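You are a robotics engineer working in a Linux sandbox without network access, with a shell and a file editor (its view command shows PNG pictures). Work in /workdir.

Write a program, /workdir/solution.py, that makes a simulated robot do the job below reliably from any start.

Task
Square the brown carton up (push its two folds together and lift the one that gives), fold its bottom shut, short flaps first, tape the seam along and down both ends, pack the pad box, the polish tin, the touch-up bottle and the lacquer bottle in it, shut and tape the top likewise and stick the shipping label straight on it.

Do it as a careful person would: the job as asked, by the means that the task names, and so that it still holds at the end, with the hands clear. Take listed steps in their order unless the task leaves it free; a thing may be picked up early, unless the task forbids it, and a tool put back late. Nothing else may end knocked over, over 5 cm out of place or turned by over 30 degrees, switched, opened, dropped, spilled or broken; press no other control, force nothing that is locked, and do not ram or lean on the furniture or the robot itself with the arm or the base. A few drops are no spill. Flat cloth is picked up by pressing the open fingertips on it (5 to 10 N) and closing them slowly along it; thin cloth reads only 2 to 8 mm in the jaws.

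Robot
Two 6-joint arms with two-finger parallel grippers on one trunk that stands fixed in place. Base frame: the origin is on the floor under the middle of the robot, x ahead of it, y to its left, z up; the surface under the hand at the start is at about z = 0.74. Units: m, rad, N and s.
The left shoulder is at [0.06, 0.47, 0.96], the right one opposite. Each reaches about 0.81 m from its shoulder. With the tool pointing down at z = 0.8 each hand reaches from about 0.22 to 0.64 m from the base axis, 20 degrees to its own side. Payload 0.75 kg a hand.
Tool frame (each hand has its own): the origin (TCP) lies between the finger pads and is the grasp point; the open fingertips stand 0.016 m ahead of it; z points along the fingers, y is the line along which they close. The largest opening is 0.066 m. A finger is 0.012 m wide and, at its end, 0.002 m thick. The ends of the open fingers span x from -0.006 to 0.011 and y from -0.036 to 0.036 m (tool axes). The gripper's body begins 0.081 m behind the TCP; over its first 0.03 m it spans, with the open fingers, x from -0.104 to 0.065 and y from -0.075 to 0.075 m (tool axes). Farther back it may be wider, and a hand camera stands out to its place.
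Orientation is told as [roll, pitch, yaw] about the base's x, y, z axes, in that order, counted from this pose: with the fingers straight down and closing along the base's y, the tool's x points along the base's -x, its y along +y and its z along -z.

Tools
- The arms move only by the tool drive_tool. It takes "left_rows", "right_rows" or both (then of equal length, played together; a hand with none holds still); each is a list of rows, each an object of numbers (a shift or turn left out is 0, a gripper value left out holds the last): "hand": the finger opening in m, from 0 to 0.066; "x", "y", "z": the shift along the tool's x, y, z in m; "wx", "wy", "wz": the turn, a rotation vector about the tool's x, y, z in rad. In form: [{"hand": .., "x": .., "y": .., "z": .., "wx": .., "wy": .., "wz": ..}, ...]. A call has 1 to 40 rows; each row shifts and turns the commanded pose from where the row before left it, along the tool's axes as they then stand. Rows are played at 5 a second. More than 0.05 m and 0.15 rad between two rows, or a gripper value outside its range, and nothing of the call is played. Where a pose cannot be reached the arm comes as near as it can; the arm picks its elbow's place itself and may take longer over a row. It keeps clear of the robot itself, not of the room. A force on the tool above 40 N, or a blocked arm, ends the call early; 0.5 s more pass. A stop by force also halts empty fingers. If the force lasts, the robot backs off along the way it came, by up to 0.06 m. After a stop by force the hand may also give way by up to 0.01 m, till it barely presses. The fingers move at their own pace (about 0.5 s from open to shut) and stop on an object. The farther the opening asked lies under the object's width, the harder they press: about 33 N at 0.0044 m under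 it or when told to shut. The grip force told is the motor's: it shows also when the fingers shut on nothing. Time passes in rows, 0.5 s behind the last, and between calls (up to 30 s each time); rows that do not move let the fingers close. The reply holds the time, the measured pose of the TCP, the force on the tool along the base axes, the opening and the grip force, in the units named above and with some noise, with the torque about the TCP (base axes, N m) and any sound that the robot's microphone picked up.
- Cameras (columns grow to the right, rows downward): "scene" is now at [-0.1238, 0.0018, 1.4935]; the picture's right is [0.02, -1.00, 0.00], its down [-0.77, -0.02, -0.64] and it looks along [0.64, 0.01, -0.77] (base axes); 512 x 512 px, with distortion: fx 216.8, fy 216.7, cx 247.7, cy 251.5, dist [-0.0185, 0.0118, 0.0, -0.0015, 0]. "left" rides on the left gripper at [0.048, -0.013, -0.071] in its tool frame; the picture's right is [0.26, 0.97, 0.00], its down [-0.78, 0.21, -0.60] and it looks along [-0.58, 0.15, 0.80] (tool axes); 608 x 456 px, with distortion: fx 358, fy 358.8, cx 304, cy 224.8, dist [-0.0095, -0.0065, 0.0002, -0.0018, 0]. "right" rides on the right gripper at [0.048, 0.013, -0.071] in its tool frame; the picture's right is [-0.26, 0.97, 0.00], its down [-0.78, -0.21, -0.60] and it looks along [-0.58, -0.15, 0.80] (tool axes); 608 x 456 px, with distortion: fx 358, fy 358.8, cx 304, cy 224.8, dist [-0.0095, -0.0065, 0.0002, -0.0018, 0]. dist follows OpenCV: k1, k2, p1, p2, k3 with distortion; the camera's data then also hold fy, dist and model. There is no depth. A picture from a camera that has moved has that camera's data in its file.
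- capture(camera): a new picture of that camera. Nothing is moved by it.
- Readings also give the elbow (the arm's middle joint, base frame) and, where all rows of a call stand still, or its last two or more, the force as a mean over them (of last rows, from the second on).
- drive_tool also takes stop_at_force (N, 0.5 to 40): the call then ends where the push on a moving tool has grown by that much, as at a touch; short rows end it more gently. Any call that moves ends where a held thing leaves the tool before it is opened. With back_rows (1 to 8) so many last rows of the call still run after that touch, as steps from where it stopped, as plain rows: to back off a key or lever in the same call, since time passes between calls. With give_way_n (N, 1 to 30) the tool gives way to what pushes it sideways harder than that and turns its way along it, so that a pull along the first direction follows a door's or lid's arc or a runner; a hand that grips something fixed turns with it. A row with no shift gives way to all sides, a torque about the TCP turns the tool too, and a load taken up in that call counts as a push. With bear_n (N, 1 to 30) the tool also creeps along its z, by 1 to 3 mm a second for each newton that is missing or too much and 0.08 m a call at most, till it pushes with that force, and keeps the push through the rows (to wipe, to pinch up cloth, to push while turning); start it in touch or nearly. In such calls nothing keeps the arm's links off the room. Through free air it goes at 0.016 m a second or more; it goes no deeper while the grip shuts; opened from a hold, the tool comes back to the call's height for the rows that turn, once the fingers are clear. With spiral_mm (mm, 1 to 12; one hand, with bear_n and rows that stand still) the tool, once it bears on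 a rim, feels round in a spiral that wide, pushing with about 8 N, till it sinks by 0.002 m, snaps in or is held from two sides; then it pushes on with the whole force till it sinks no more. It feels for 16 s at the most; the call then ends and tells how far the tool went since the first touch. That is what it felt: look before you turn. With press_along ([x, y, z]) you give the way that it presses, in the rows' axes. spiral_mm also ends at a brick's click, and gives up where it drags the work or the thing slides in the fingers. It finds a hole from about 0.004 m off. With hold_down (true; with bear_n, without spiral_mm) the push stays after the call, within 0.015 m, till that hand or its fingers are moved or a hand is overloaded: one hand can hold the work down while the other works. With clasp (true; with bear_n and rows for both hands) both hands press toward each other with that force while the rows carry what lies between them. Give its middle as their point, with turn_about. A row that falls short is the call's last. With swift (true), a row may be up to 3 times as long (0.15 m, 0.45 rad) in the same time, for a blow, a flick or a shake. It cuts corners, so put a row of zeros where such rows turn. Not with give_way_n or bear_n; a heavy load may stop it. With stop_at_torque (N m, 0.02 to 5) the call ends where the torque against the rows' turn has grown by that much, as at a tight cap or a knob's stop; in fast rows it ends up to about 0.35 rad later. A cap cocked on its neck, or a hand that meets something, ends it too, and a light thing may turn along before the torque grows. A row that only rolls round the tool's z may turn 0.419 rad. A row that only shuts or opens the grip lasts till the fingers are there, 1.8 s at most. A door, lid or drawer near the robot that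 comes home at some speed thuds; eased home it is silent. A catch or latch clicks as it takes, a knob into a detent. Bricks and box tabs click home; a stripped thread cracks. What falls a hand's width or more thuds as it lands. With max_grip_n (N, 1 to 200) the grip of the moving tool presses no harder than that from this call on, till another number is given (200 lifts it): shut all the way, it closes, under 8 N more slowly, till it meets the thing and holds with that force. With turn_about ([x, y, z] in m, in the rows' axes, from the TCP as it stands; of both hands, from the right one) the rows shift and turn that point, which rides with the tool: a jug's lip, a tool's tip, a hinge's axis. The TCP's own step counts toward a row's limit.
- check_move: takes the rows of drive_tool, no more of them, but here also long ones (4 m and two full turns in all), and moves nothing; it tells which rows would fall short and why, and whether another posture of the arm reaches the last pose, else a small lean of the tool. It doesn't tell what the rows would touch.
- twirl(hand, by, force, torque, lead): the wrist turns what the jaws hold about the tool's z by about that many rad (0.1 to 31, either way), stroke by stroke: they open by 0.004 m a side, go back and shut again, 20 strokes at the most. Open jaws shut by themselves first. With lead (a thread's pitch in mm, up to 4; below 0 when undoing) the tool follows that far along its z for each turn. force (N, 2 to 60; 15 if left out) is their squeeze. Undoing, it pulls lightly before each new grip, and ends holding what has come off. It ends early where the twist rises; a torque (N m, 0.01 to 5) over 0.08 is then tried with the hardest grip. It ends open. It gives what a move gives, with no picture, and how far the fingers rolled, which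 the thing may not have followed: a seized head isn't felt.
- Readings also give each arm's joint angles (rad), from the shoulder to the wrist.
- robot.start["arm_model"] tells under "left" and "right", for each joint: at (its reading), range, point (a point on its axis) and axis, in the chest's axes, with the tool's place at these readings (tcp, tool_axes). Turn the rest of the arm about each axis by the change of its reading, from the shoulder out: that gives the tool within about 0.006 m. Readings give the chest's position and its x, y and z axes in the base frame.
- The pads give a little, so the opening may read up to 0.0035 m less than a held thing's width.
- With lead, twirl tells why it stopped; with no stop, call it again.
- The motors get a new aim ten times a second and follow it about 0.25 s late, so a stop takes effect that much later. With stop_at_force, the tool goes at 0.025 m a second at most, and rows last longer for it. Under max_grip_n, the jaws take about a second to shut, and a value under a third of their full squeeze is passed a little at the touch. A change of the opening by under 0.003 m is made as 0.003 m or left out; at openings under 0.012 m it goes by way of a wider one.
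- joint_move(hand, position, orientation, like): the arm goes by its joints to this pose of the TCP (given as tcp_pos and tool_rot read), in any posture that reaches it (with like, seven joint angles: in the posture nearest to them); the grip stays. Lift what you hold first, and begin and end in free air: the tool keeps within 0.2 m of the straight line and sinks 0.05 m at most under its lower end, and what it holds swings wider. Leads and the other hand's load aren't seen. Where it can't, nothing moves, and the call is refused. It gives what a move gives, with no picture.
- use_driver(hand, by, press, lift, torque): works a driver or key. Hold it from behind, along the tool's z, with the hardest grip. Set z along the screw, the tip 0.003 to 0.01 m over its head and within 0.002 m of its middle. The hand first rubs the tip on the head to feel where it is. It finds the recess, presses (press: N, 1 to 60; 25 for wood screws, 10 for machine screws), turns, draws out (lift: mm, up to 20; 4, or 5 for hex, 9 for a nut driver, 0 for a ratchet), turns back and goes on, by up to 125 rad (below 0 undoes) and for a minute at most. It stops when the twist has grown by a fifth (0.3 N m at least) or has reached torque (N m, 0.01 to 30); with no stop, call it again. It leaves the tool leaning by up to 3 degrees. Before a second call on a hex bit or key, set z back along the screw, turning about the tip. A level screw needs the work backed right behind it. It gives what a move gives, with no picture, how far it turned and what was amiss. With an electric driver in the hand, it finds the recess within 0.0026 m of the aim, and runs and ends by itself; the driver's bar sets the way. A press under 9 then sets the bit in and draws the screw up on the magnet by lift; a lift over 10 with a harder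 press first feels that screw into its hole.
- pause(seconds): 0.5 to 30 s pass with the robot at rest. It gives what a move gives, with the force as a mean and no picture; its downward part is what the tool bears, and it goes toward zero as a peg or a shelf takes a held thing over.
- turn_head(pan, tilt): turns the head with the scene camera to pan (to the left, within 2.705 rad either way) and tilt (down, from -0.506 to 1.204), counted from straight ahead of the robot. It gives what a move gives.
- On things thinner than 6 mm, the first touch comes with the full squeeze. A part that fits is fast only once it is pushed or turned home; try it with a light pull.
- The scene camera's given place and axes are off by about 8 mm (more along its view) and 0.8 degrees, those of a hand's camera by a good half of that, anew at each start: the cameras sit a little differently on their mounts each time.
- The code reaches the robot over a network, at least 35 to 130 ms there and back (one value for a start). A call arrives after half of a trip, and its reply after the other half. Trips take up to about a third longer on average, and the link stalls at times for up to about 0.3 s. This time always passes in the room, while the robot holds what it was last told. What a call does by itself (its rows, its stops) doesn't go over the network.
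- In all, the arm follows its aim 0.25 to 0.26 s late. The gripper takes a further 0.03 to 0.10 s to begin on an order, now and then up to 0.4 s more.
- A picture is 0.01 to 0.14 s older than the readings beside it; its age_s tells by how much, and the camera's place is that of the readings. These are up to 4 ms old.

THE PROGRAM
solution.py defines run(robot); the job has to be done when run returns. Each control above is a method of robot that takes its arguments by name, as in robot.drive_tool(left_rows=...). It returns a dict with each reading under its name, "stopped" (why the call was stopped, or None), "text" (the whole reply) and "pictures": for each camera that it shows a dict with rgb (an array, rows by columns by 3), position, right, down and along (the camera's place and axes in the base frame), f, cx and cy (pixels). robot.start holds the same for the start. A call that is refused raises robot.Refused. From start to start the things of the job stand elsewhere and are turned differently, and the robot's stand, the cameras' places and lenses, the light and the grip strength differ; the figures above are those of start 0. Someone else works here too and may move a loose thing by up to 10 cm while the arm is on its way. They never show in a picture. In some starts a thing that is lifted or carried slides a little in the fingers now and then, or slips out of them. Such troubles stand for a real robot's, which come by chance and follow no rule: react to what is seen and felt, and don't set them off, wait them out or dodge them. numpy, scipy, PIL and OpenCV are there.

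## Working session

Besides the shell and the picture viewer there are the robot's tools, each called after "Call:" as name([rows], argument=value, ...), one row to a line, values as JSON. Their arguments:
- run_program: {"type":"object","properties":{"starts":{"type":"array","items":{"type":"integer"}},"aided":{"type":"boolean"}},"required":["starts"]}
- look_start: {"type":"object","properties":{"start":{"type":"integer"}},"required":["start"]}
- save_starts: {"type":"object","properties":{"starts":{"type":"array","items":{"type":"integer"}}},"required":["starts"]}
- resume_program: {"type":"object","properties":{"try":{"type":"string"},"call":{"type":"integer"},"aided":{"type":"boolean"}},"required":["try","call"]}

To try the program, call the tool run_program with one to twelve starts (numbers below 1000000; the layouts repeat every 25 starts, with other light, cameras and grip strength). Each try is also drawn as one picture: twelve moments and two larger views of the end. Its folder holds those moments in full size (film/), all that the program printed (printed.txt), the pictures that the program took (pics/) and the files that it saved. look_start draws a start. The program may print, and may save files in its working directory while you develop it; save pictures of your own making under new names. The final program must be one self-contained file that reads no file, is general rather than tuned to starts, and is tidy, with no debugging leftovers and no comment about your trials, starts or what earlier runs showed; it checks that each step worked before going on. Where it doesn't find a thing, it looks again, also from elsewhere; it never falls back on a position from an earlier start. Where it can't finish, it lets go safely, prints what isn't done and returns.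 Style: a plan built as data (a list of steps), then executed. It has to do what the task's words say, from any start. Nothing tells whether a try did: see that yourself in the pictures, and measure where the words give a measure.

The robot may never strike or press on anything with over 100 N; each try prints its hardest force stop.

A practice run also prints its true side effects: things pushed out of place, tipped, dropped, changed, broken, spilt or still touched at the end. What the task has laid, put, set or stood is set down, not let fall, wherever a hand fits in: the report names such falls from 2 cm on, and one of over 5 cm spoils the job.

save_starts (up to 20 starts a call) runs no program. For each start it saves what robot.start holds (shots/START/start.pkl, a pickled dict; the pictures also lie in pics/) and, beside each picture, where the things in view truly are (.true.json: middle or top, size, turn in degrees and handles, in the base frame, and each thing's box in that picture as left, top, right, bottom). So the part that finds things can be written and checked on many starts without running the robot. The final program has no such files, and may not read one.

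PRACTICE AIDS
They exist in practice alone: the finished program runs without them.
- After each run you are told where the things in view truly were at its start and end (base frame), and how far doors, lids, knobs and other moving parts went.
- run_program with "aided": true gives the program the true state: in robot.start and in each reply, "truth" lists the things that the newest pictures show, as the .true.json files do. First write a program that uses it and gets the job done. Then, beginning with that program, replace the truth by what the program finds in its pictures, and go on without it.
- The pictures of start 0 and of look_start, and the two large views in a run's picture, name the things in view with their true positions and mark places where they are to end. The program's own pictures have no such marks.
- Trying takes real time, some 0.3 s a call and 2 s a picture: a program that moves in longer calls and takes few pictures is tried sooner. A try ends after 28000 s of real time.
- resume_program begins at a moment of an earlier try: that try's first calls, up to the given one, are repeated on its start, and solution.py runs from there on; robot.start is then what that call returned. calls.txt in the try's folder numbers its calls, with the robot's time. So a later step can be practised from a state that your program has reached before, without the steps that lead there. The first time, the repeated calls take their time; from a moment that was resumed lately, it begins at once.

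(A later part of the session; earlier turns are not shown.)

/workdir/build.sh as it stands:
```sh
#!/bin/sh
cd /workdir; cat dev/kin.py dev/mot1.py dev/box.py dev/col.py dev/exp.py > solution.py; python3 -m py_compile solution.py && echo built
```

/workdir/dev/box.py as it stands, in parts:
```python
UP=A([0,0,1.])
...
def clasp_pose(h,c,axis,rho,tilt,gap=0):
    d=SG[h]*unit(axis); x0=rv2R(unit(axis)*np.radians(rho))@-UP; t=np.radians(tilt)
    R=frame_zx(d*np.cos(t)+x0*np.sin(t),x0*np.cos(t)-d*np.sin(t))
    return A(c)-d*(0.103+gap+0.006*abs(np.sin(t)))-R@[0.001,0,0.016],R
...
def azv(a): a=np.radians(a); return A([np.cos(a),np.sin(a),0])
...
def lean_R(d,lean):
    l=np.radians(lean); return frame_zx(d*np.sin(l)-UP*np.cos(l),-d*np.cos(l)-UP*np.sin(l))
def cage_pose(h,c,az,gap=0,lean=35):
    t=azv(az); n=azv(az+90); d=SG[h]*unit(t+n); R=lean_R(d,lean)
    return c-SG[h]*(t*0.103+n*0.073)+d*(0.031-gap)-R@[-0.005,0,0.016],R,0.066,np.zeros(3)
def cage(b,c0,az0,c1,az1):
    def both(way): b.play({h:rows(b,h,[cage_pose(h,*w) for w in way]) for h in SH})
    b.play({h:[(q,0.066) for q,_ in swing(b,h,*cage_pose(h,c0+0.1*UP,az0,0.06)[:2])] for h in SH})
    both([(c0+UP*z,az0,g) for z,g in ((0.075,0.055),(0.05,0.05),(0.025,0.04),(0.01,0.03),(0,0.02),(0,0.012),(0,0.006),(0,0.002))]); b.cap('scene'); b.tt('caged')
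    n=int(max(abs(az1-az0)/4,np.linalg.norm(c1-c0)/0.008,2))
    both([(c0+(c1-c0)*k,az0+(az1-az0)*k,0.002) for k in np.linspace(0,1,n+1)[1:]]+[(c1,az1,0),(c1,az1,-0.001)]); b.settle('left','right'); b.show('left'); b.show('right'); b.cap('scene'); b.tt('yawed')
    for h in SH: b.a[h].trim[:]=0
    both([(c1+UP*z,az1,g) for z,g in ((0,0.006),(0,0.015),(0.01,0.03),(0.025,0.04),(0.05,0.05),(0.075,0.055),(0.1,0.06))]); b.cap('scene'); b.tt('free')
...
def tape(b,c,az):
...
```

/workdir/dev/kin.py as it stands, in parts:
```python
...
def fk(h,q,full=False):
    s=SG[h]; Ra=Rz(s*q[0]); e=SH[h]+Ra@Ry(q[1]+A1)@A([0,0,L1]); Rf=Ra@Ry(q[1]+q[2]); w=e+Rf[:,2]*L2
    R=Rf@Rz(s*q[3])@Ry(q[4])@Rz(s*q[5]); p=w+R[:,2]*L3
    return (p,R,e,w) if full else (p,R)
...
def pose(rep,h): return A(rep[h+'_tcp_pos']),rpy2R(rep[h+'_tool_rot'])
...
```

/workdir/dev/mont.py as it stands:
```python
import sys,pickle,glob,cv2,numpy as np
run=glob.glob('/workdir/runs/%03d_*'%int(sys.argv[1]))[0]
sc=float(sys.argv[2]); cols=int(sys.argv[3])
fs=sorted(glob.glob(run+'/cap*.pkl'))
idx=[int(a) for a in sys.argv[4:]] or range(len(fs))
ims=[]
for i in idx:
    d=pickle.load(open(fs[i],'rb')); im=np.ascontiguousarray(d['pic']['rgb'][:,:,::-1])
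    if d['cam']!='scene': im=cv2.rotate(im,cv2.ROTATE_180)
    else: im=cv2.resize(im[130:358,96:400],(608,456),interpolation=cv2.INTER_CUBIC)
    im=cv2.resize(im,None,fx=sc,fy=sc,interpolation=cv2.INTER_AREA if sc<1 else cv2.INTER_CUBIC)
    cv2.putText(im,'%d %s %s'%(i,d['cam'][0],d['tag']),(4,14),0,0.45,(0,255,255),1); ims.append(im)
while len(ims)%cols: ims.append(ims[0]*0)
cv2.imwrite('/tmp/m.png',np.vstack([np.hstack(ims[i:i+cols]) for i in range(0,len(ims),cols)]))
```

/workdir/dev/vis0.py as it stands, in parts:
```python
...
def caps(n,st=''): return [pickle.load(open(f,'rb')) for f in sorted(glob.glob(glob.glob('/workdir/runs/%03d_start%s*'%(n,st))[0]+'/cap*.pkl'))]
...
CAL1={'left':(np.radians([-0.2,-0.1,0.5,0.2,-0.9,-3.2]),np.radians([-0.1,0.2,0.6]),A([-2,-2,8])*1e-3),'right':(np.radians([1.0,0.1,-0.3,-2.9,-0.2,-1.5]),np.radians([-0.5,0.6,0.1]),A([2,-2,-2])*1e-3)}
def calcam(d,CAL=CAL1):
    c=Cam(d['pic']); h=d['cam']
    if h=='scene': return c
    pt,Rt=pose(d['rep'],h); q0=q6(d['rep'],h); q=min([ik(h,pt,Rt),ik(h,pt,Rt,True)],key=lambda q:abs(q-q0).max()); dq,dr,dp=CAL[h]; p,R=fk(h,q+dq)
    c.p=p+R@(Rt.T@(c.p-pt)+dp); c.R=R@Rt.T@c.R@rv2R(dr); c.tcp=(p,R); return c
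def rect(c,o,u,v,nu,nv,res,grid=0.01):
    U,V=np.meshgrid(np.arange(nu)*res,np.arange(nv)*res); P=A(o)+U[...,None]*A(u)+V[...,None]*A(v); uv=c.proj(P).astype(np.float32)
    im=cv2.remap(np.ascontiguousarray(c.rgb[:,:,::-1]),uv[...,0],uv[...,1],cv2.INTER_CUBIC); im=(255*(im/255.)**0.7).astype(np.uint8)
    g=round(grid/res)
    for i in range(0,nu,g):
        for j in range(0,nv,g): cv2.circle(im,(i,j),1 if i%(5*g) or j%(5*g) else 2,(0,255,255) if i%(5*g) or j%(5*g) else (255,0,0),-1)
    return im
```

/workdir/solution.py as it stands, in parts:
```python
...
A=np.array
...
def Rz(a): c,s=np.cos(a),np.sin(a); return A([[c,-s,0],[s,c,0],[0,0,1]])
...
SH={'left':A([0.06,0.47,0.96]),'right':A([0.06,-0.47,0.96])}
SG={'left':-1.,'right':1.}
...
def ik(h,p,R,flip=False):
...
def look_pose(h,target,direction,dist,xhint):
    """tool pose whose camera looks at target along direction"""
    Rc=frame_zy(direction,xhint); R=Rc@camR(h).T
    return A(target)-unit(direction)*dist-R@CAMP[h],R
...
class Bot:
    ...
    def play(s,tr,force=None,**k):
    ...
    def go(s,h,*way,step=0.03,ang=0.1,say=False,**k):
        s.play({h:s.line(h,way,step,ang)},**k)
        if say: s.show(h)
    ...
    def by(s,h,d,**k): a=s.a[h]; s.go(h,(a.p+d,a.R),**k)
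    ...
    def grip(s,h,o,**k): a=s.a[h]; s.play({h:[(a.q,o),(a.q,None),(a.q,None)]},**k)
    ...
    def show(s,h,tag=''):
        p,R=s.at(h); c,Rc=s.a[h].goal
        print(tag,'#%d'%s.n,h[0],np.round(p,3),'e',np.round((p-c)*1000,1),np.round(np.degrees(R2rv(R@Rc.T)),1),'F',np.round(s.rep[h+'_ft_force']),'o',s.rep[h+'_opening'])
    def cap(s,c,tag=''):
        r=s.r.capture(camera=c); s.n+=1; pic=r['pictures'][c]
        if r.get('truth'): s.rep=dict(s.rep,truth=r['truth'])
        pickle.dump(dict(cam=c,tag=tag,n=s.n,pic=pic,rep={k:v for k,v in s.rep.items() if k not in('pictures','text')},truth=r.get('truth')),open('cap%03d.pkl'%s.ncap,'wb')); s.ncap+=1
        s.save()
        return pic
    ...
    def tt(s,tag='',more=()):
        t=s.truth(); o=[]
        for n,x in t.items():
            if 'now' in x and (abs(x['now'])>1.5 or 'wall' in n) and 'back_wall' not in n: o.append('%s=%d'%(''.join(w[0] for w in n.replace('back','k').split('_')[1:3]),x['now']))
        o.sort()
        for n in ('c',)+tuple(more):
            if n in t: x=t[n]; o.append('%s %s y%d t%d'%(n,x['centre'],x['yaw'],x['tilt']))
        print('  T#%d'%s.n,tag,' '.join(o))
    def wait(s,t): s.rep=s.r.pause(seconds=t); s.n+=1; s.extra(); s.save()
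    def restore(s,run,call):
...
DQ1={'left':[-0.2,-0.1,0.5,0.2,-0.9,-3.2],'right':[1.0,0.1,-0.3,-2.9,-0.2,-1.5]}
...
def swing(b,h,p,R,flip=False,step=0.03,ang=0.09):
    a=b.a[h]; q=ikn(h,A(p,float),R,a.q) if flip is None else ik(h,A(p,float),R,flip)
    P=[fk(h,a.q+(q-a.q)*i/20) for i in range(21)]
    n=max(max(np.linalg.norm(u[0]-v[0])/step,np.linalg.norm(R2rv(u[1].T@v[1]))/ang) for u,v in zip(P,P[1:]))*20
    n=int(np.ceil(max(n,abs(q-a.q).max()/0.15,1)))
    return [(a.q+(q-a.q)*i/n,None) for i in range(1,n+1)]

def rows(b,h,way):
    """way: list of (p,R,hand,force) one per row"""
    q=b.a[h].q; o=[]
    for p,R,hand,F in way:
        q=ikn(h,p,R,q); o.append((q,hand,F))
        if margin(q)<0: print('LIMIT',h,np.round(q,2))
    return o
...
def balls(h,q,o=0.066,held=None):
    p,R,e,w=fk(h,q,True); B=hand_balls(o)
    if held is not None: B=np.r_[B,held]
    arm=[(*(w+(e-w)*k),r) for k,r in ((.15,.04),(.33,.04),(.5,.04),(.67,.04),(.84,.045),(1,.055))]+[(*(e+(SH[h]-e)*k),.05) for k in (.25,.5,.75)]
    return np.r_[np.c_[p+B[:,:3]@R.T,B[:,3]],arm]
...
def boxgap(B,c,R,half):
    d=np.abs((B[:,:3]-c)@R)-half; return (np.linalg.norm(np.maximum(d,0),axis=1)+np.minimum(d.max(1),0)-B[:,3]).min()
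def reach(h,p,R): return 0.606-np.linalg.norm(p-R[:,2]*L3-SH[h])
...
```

View /tmp/m.png

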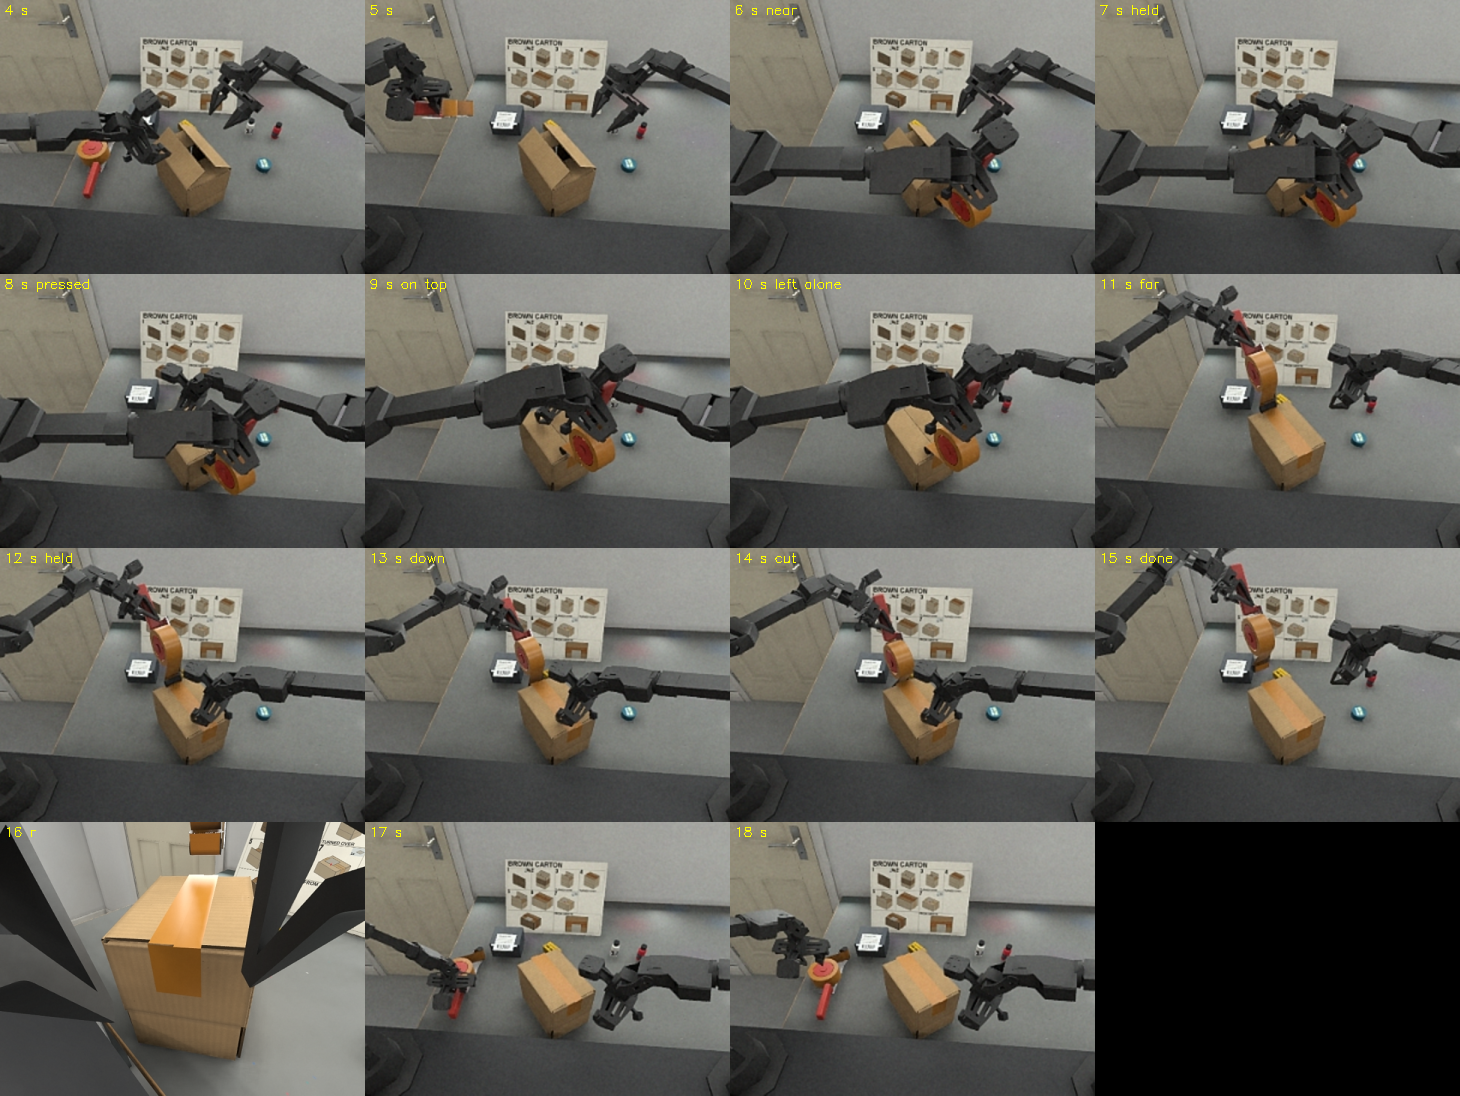

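```bash
cd /workdir
cat >> dev/box.py <<'E'
def flip_box(b,c,ax,zl=0.88,F=5):
    tl=lambda r: np.interp(r,[0,70,110,180],[8,0,0,-25])
    def both(way): b.play({h:rows(b,h,[(*clasp_pose(h,A([c[0],c[1],z]),ax,r,tl(r),g),0.066,SG[h]*ax*f) for z,r,g,f in way]) for h in SH})
    z0=0.826; z1=0.74+0.9145-z0
    b.play({h:swing(b,h,*clasp_pose(h,A([c[0],c[1],z0+0.12]),ax,180,-25,0.04)) for h in SH})
    both([(z0+z,180,g,0) for z,g in ((0.09,0.04),(0.06,0.04),(0.04,0.03),(0.02,0.02),(0,0.012),(0,0.008),(0,0.004),(0,0))]+[(z0,180,0,f) for f in np.linspace(1,F,5)])
    b.show('left'); b.show('right'); b.cap('scene'); b.tt('clasped')
    both([(z,180,0,F) for z in np.linspace(z0,zl,8)[1:]]); b.cap('scene'); b.tt('lifted')
    both([(zl,r,0,F) for r in np.linspace(180,90,19)[1:]]); b.cap('scene'); b.tt('half')
    both([(zl,r,0,F) for r in np.linspace(90,0,19)[1:]]); b.show('left'); b.show('right'); b.cap('scene'); b.tt('turned')
    both([(zl+(z1-zl)*k,0,0,F) for k in (0.2,0.4,0.6,0.75,0.87,0.95,1)]); b.cap('scene'); b.tt('down')
    both([(z1,0,0,f) for f in np.linspace(F,0,4)[1:]]+[(z1+z,0,g,0) for z,g in ((0,0.006),(0,0.015),(0.02,0.03),(0.045,0.04),(0.07,0.05),(0.1,0.05),(0.13,0.05))]); b.cap('scene'); b.tt('free')
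E
cat > dev/exp.py <<'E'
def run(robot):
    b=Bot(robot,DQ1); b.restore('053',167); c=A([.339,.031,.9145]); az=36
    b.go('right',(b.Rt.p+[0.03,-0.08,0.08],b.Rt.R)); b.by('left',[0,0,0.1])
    b.play({'left':swing(b,'left',*look_pose('left',c+azv(az)*0.1-0.04*UP,[-.3,-1,-1.0],0.22,[-.3,-1,1]))}); b.cap('left')
    b.by('left',[0,0.05,0.06])
    pl,Rl=A([.34,.16,1.08]),lean_R(A([0,-1.,0]),70); pr,Rr=look_pose('right',pl-Rl[:,2]*0.08,-Rl[:,2],0.3,[0,0,1])
    b.play({'left':swing(b,'left',pl,Rl),'right':swing(b,'right',pr,Rr)})
    for o in (0.066,0.03,0.0): b.grip('left',o); b.wait(0.5); b.cap('right')
    b.play({'right':swing(b,'right',*look_pose('right',A([.78,0.02,.9]),[1,0.35,-0.3],0.4,[0,0,1]))}); b.cap('right')
    b.play({'right':swing(b,'right',A([.3,-.2,1.02]),lean_R(A([0,1.,0]),35))})
    cage(b,c-0.0215*UP,az,A([.35,.03,.893]),90)
    flip_box(b,A([.35,.03]),azv(90))
E
./build.sh; cat > /tmp/t5.py <<'E'
exec(open('solution.py').read())
c=A([.339,.031,.9145]); az=36; t=azv(az)
pl,Rl=A([.34,.16,1.08]),lean_R(A([0,-1.,0]),70)
for h,(p,R) in [('left',look_pose('left',c+azv(az)*0.1-0.04*UP,[-.3,-1,-1.0],0.22,[-.3,-1,1])),('left',(pl,Rl)),('right',look_pose('right',pl-Rl[:,2]*0.08,-Rl[:,2],0.3,[0,0,1])),('right',look_pose('right',A([.78,0.02,.9]),[1,0.35,-0.3],0.4,[0,0,1]))]:
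    q=ik(h,p,R); print(np.round(p,3),np.round(q,2),round(reach(h,p,R),3),boxgap(balls(h,q),c-UP*0.087,Rz(np.radians(az)),A([.103,.073,.087])).round(3))
tl=lambda r: np.interp(r,[0,70,110,180],[8,0,0,-25])
for h in SH:
  q0=ik(h,*cage_pose(h,A([.35,.03,.993]),90,0.06)[:2]); q1=ik(h,*clasp_pose(h,A([.35,.03,.946]),azv(90),180,-25,.04)); print(q0.round(2),q1.round(2))
  print([boxgap(balls(h,q0+(q1-q0)*k),A([.35,.03,.827]),Rz(np.pi/2),A([.103,.073,.087])).round(3) for k in np.linspace(0,1,6)])
  for z,r in ((.826,180),(.88,180),(.88,135),(.88,90),(.88,45),(.88,0),(.828,0),(.96,0)):
    q=ik(h,*clasp_pose(h,A([.35,.03,z]),azv(90),r,tl(r))); B=balls(h,q); print(h,z,r,q.round(2),(B[:,2]-B[:,3]).min().round(3))
E
python3 /tmp/t5.py | sed 's/np.float64//g'
```

```text
built
[0.449 0.184 0.965] [ 0.57  0.42  1.32  0.16  1.36 -1.58] 0.093 0.067
[0.34 0.16 1.08] [ 0.41 -0.1   2.07  1.38  1.07 -1.85] 0.247 0.153
[0.341 0.036 1.032] [ 0.84  0.33  1.71  1.67  0.69 -2.21] 0.166 0.07
[ 0.495 -0.08   0.983] [ 0.83  0.44  1.35 -0.41  0.81  0.44] 0.098 0.085
[ 1.13 -0.31  2.21 -0.31  0.68  0.53] [0.33 0.12 2.24 1.47 1.04 0.88]
[(0.088), (0.054), (0.035), (0.021), (0.028), (0.052)]
left 0.826 180 [0.45 0.52 2.21 1.8  1.   0.45] 0.769
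left 0.88 180 [0.45 0.35 2.22 1.69 0.97 0.64] 0.823
left 0.88 135 [ 0.43  0.53  2.31  2.06  1.31 -0.52] 0.801
left 0.88 90 [ 0.39  0.63  2.21  1.95  1.46 -1.29] 0.798
left 0.88 45 [ 0.39  0.61  2.19  1.89  1.42 -2.03] 0.819
left 0.88 0 [ 0.4   0.53  2.23  1.89  1.29 -2.78] 0.82
left 0.828 0 [ 0.4   0.71  2.18  1.93  1.34 -2.9 ] 0.768
left 0.96 0 [ 0.4   0.27  2.24  1.82  1.22 -2.53] 0.9
[ 0.54  0.8   0.64  0.61  1.82 -1.69] [0.5  0.18 2.15 1.57 0.92 0.92]
[(0.088), (0.071), (0.053), (0.046), (0.046), (0.052)]
right 0.826 180 [0.6  0.56 2.09 1.9  0.91 0.51] 0.769
right 0.88 180 [0.6  0.41 2.1  1.78 0.87 0.69] 0.823
right 0.88 135 [ 0.6   0.57  2.19  2.21  1.22 -0.48] 0.801
right 0.88 90 [ 0.56  0.67  2.1   2.1   1.37 -1.25] 0.798
right 0.88 45 [ 0.55  0.65  2.08  2.03  1.34 -1.99] 0.819
right 0.88 0 [ 0.56  0.57  2.12  2.03  1.21 -2.73] 0.82
right 0.828 0 [ 0.56  0.73  2.08  2.07  1.26 -2.85] 0.768
right 0.96 0 [ 0.56  0.33  2.13  1.94  1.12 -2.51] 0.9
```

Call:
resume_program(try="053_start1", call=167, aided=true)

```text
start 1: the program ran to its end; ended at 573 s after 41 calls; force stops 0; side effects: none; picture: runs/054_start1/film.png
truly, at the start (base frame, m): brown carton middle [0.363, 0.145, 0.742], turned -90.0 degrees; pad box middle [0.604, 0.056, 0.754], turned 46.0 degrees; brown carton inside top [0.318, 0.145, 0.813], turned -90.0 degrees; polish tin middle [0.437, -0.235, 0.753], turned 12.0 degrees; touch-up bottle middle [0.598, -0.302, 0.777], turned -30.0 degrees; lacquer bottle middle [0.612, -0.198, 0.777], turned -174.0 degrees; shipping label middle [0.576, 0.24, 0.815], turned -90.0 degrees; brown carton back wall middle [0.363, 0.005, 0.751], turned to 178.0 degrees (shut 90.0, open 0.0); brown carton back bottom flap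 middle [0.277, 0.005, 0.751], turned to 0.0 degrees (shut 90.0, open 0.0); brown carton left bottom flap middle [0.28, 0.175, 0.748], turned to 0.0 degrees (shut 90.0, open 0.0); brown carton back top flap middle [0.449, 0.005, 0.751], turned to 0.0 degrees (shut 90.0, open 0.0); brown carton left wall middle [0.363, 0.175, 0.748], turned to 2.0 degrees (shut 90.0, open 0.0); brown carton front bottom flap middle [0.277, 0.145, 0.742], turned to 0.0 degrees (shut 90.0, open 0.0); brown carton left top flap middle [0.445, 0.175, 0.748], turned to 0.0 degrees (shut 90.0, open 0.0); brown carton front top flap middle [0.449, 0.145, 0.742], turned to 0.0 degrees (shut 90.0, open 0.0); red tape gun middle [0.406, 0.384, 0.769], turned 2.0 degrees
truly, at the end (base frame, m): brown carton middle [0.319, 0.031, 0.861], turned -88.0 degrees; pad box middle [0.604, 0.056, 0.754], turned 46.0 degrees; brown carton inside top [0.391, 0.033, 0.906], turned -88.0 degrees; polish tin middle [0.437, -0.235, 0.753], turned 12.0 degrees; touch-up bottle middle [0.598, -0.302, 0.777], turned -30.0 degrees; lacquer bottle middle [0.612, -0.198, 0.777], turned -174.0 degrees; shipping label middle [0.576, 0.24, 0.815], turned -90.0 degrees; brown carton right bottom flap middle [0.394, -0.035, 0.908], turned to 90.0 degrees (shut 90.0, open 0.0); brown carton left bottom flap middle [0.388, 0.097, 0.908], turned to 90.0 degrees (shut 90.0, open 0.0); brown carton right wall middle [0.394, -0.071, 0.861], turned to 88.5 degrees (shut 90.0, open 0.0); brown carton left wall middle [0.388, 0.133, 0.861], turned to 88.5 degrees (shut 90.0, open 0.0); brown carton front bottom flap middle [0.355, 0.032, 0.912], turned to 90.3 degrees (shut 90.0, open 0.0); brown carton back bottom flap middle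 [0.427, 0.031, 0.912], turned to 90.3 degrees (shut 90.0, open 0.0); brown carton left top flap middle [0.388, 0.133, 0.779], turned to 0.0 degrees (shut 90.0, open 0.0); brown carton back wall middle [0.463, 0.032, 0.861], turned to 91.5 degrees (shut 90.0, open 0.0); brown carton front top flap middle [0.319, 0.031, 0.775], turned to -0.1 degrees (shut 90.0, open 0.0)
truly, parts that move: brown carton back wall turns from 90 (shut) to 0 (open) degrees: 178 at the start, 87.4 to 178 on the way, 91.5 at the end; brown carton back bottom flap turns from 90 (shut) to 0 (open) degrees: 0 at the start, 0 to 90.3 on the way, 90.3 at the end; brown carton left bottom flap turns from 90 (shut) to 0 (open) degrees: 0 at the start, 0 to 90 on the way, 90 at the end; brown carton back top flap turns from 90 (shut) to 0 (open) degrees: 0 at the start, -0.1 to 3.2 on the way, 0.2 at the end; brown carton left wall turns from 90 (shut) to 0 (open) degrees: 2 at the start, 2 to 92.6 on the way, 88.5 at the end; brown carton front bottom flap turns from 90 (shut) to 0 (open) degrees: 0 at the start, -0.6 to 90.3 on the way, 90.3 at the end; brown carton left top flap turns from 90 (shut) to 0 (open) degrees: 0 at the start, 0 to 0 on the way, 0 at the end; brown carton front top flap turns from 90 (shut) to 0 (open) degrees: 0 at the start, -4.8 to 2.2 on the way, -0.1 at the end
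  T#188 caged fb=90 kb=90 lb=90 lw=88 rb=90 rw=88 c [0.296, 0.089, 0.861] y-144 t90
 #191 l [0.292 0.12  0.904] e [2.  0.6 0.7] [-0.3  0.2  0.7] F [-3. 12.  4.] o 0.066
 #191 r [ 0.418 -0.067  0.903] e [ 7.8 -7.2  0. ] [ 0.1 -0.5 -0.1] F [22.  7. -2.] o 0.066
  T#192 yawed fb=90 kb=90 lb=90 lw=88 rb=90 rw=88 c [0.283, 0.035, 0.863] y-96 t90
  T#194 free fb=90 kb=90 lb=90 lw=88 rb=90 rw=88 c [0.282, 0.034, 0.861] y-95 t90
 #197 l [0.353 0.153 0.831] e [ 3.1  2.8 -0.7] [ 0.5 -0.5  0.3] F [-2.  7.  2.] o 0.0658
 #197 r [ 0.351 -0.093  0.827] e [ 1.  -2.1 -5.1] [-0.5  0.  -0.4] F [ -4. -10.   1.] o 0.066
  T#198 clasped fb=90 kb=90 lb=90 lw=88 rb=90 rw=88 c [0.284, 0.03, 0.861] y-88 t90
  T#200 lifted fb=90 kb=90 lb=90 lw=88 rb=90 rw=88 c [0.284, 0.031, 0.861] y-89 t90
  T#202 half fb=90 ft=-4 kb=90 lb=90 lw=88 rb=90 rw=88 c [0.306, 0.031, 0.861] y-89 t90
 #203 l [0.353 0.151 0.889] e [3.4 1.8 6.1] [-0.2  0.2  0.7] F [ 8.  4. -4.] o 0.0658
 #203 r [ 0.355 -0.091  0.888] e [ 5.1 -1.4  5. ] [ 1.   0.4 -0.5] F [ 8. -6. -2.] o 0.066
  T#204 turned fb=90 kb=90 lb=90 lw=88 rb=90 rw=88 c [0.318, 0.031, 0.86] y-89 t82
  T#206 down fb=90 kb=90 lb=90 lw=88 rb=90 rw=88 c [0.319, 0.031, 0.861] y-88 t90
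  T#208 free fb=90 kb=90 lb=90 lw=88 rb=90 rw=88 c [0.319, 0.031, 0.861] y-88 t90
```

```bash
cd /workdir; python3 dev/mont.py 54 0.6 4
```

```text
(no output)
```

View /tmp/m.png

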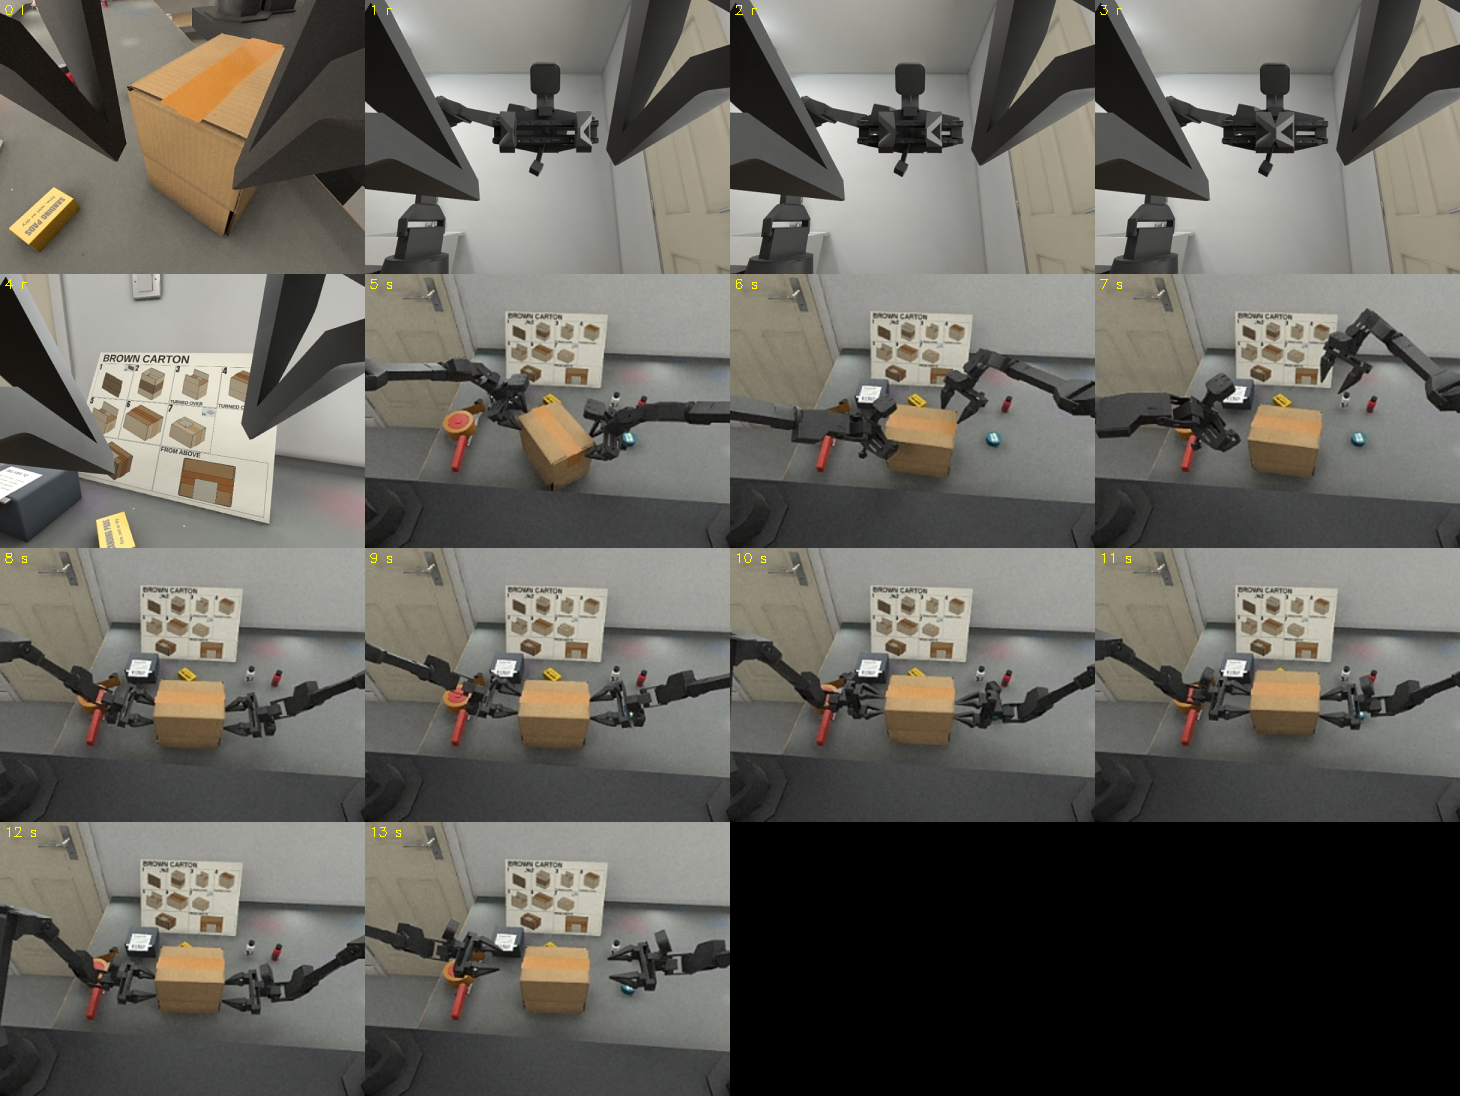

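```bash
cd /workdir
cat > /tmp/t3.py <<'E'
exec(open('dev/kin.py').read()+open('dev/vis0.py').read())
cs=caps(54); ims=[]
im=cv2.rotate(np.ascontiguousarray(cs[0]['pic']['rgb'][:,:,::-1]),cv2.ROTATE_180)[90:290,200:440]; ims.append(cv2.resize(im,(600,500),interpolation=cv2.INTER_CUBIC))
for i in (3,):
    d=cs[i]; c=calcam(d); q=ik('left',*pose(d['rep'],'left'))+CAL1['left'][0]; p,R=fk('left',q)
    im=rect(c,p+R@[-0.13,0.1,-0.081],-R[:,1],R[:,0],500,500,0.0004); ims.append(im)
im=cv2.rotate(np.ascontiguousarray(cs[4]['pic']['rgb'][:,:,::-1]),cv2.ROTATE_180)[120:420,140:470]; ims.append(cv2.resize(im,(550,500),interpolation=cv2.INTER_CUBIC))
cv2.imwrite('/tmp/m.png',np.hstack(ims))
E
python3 /tmp/t3.py
```

```text
(no output)
```

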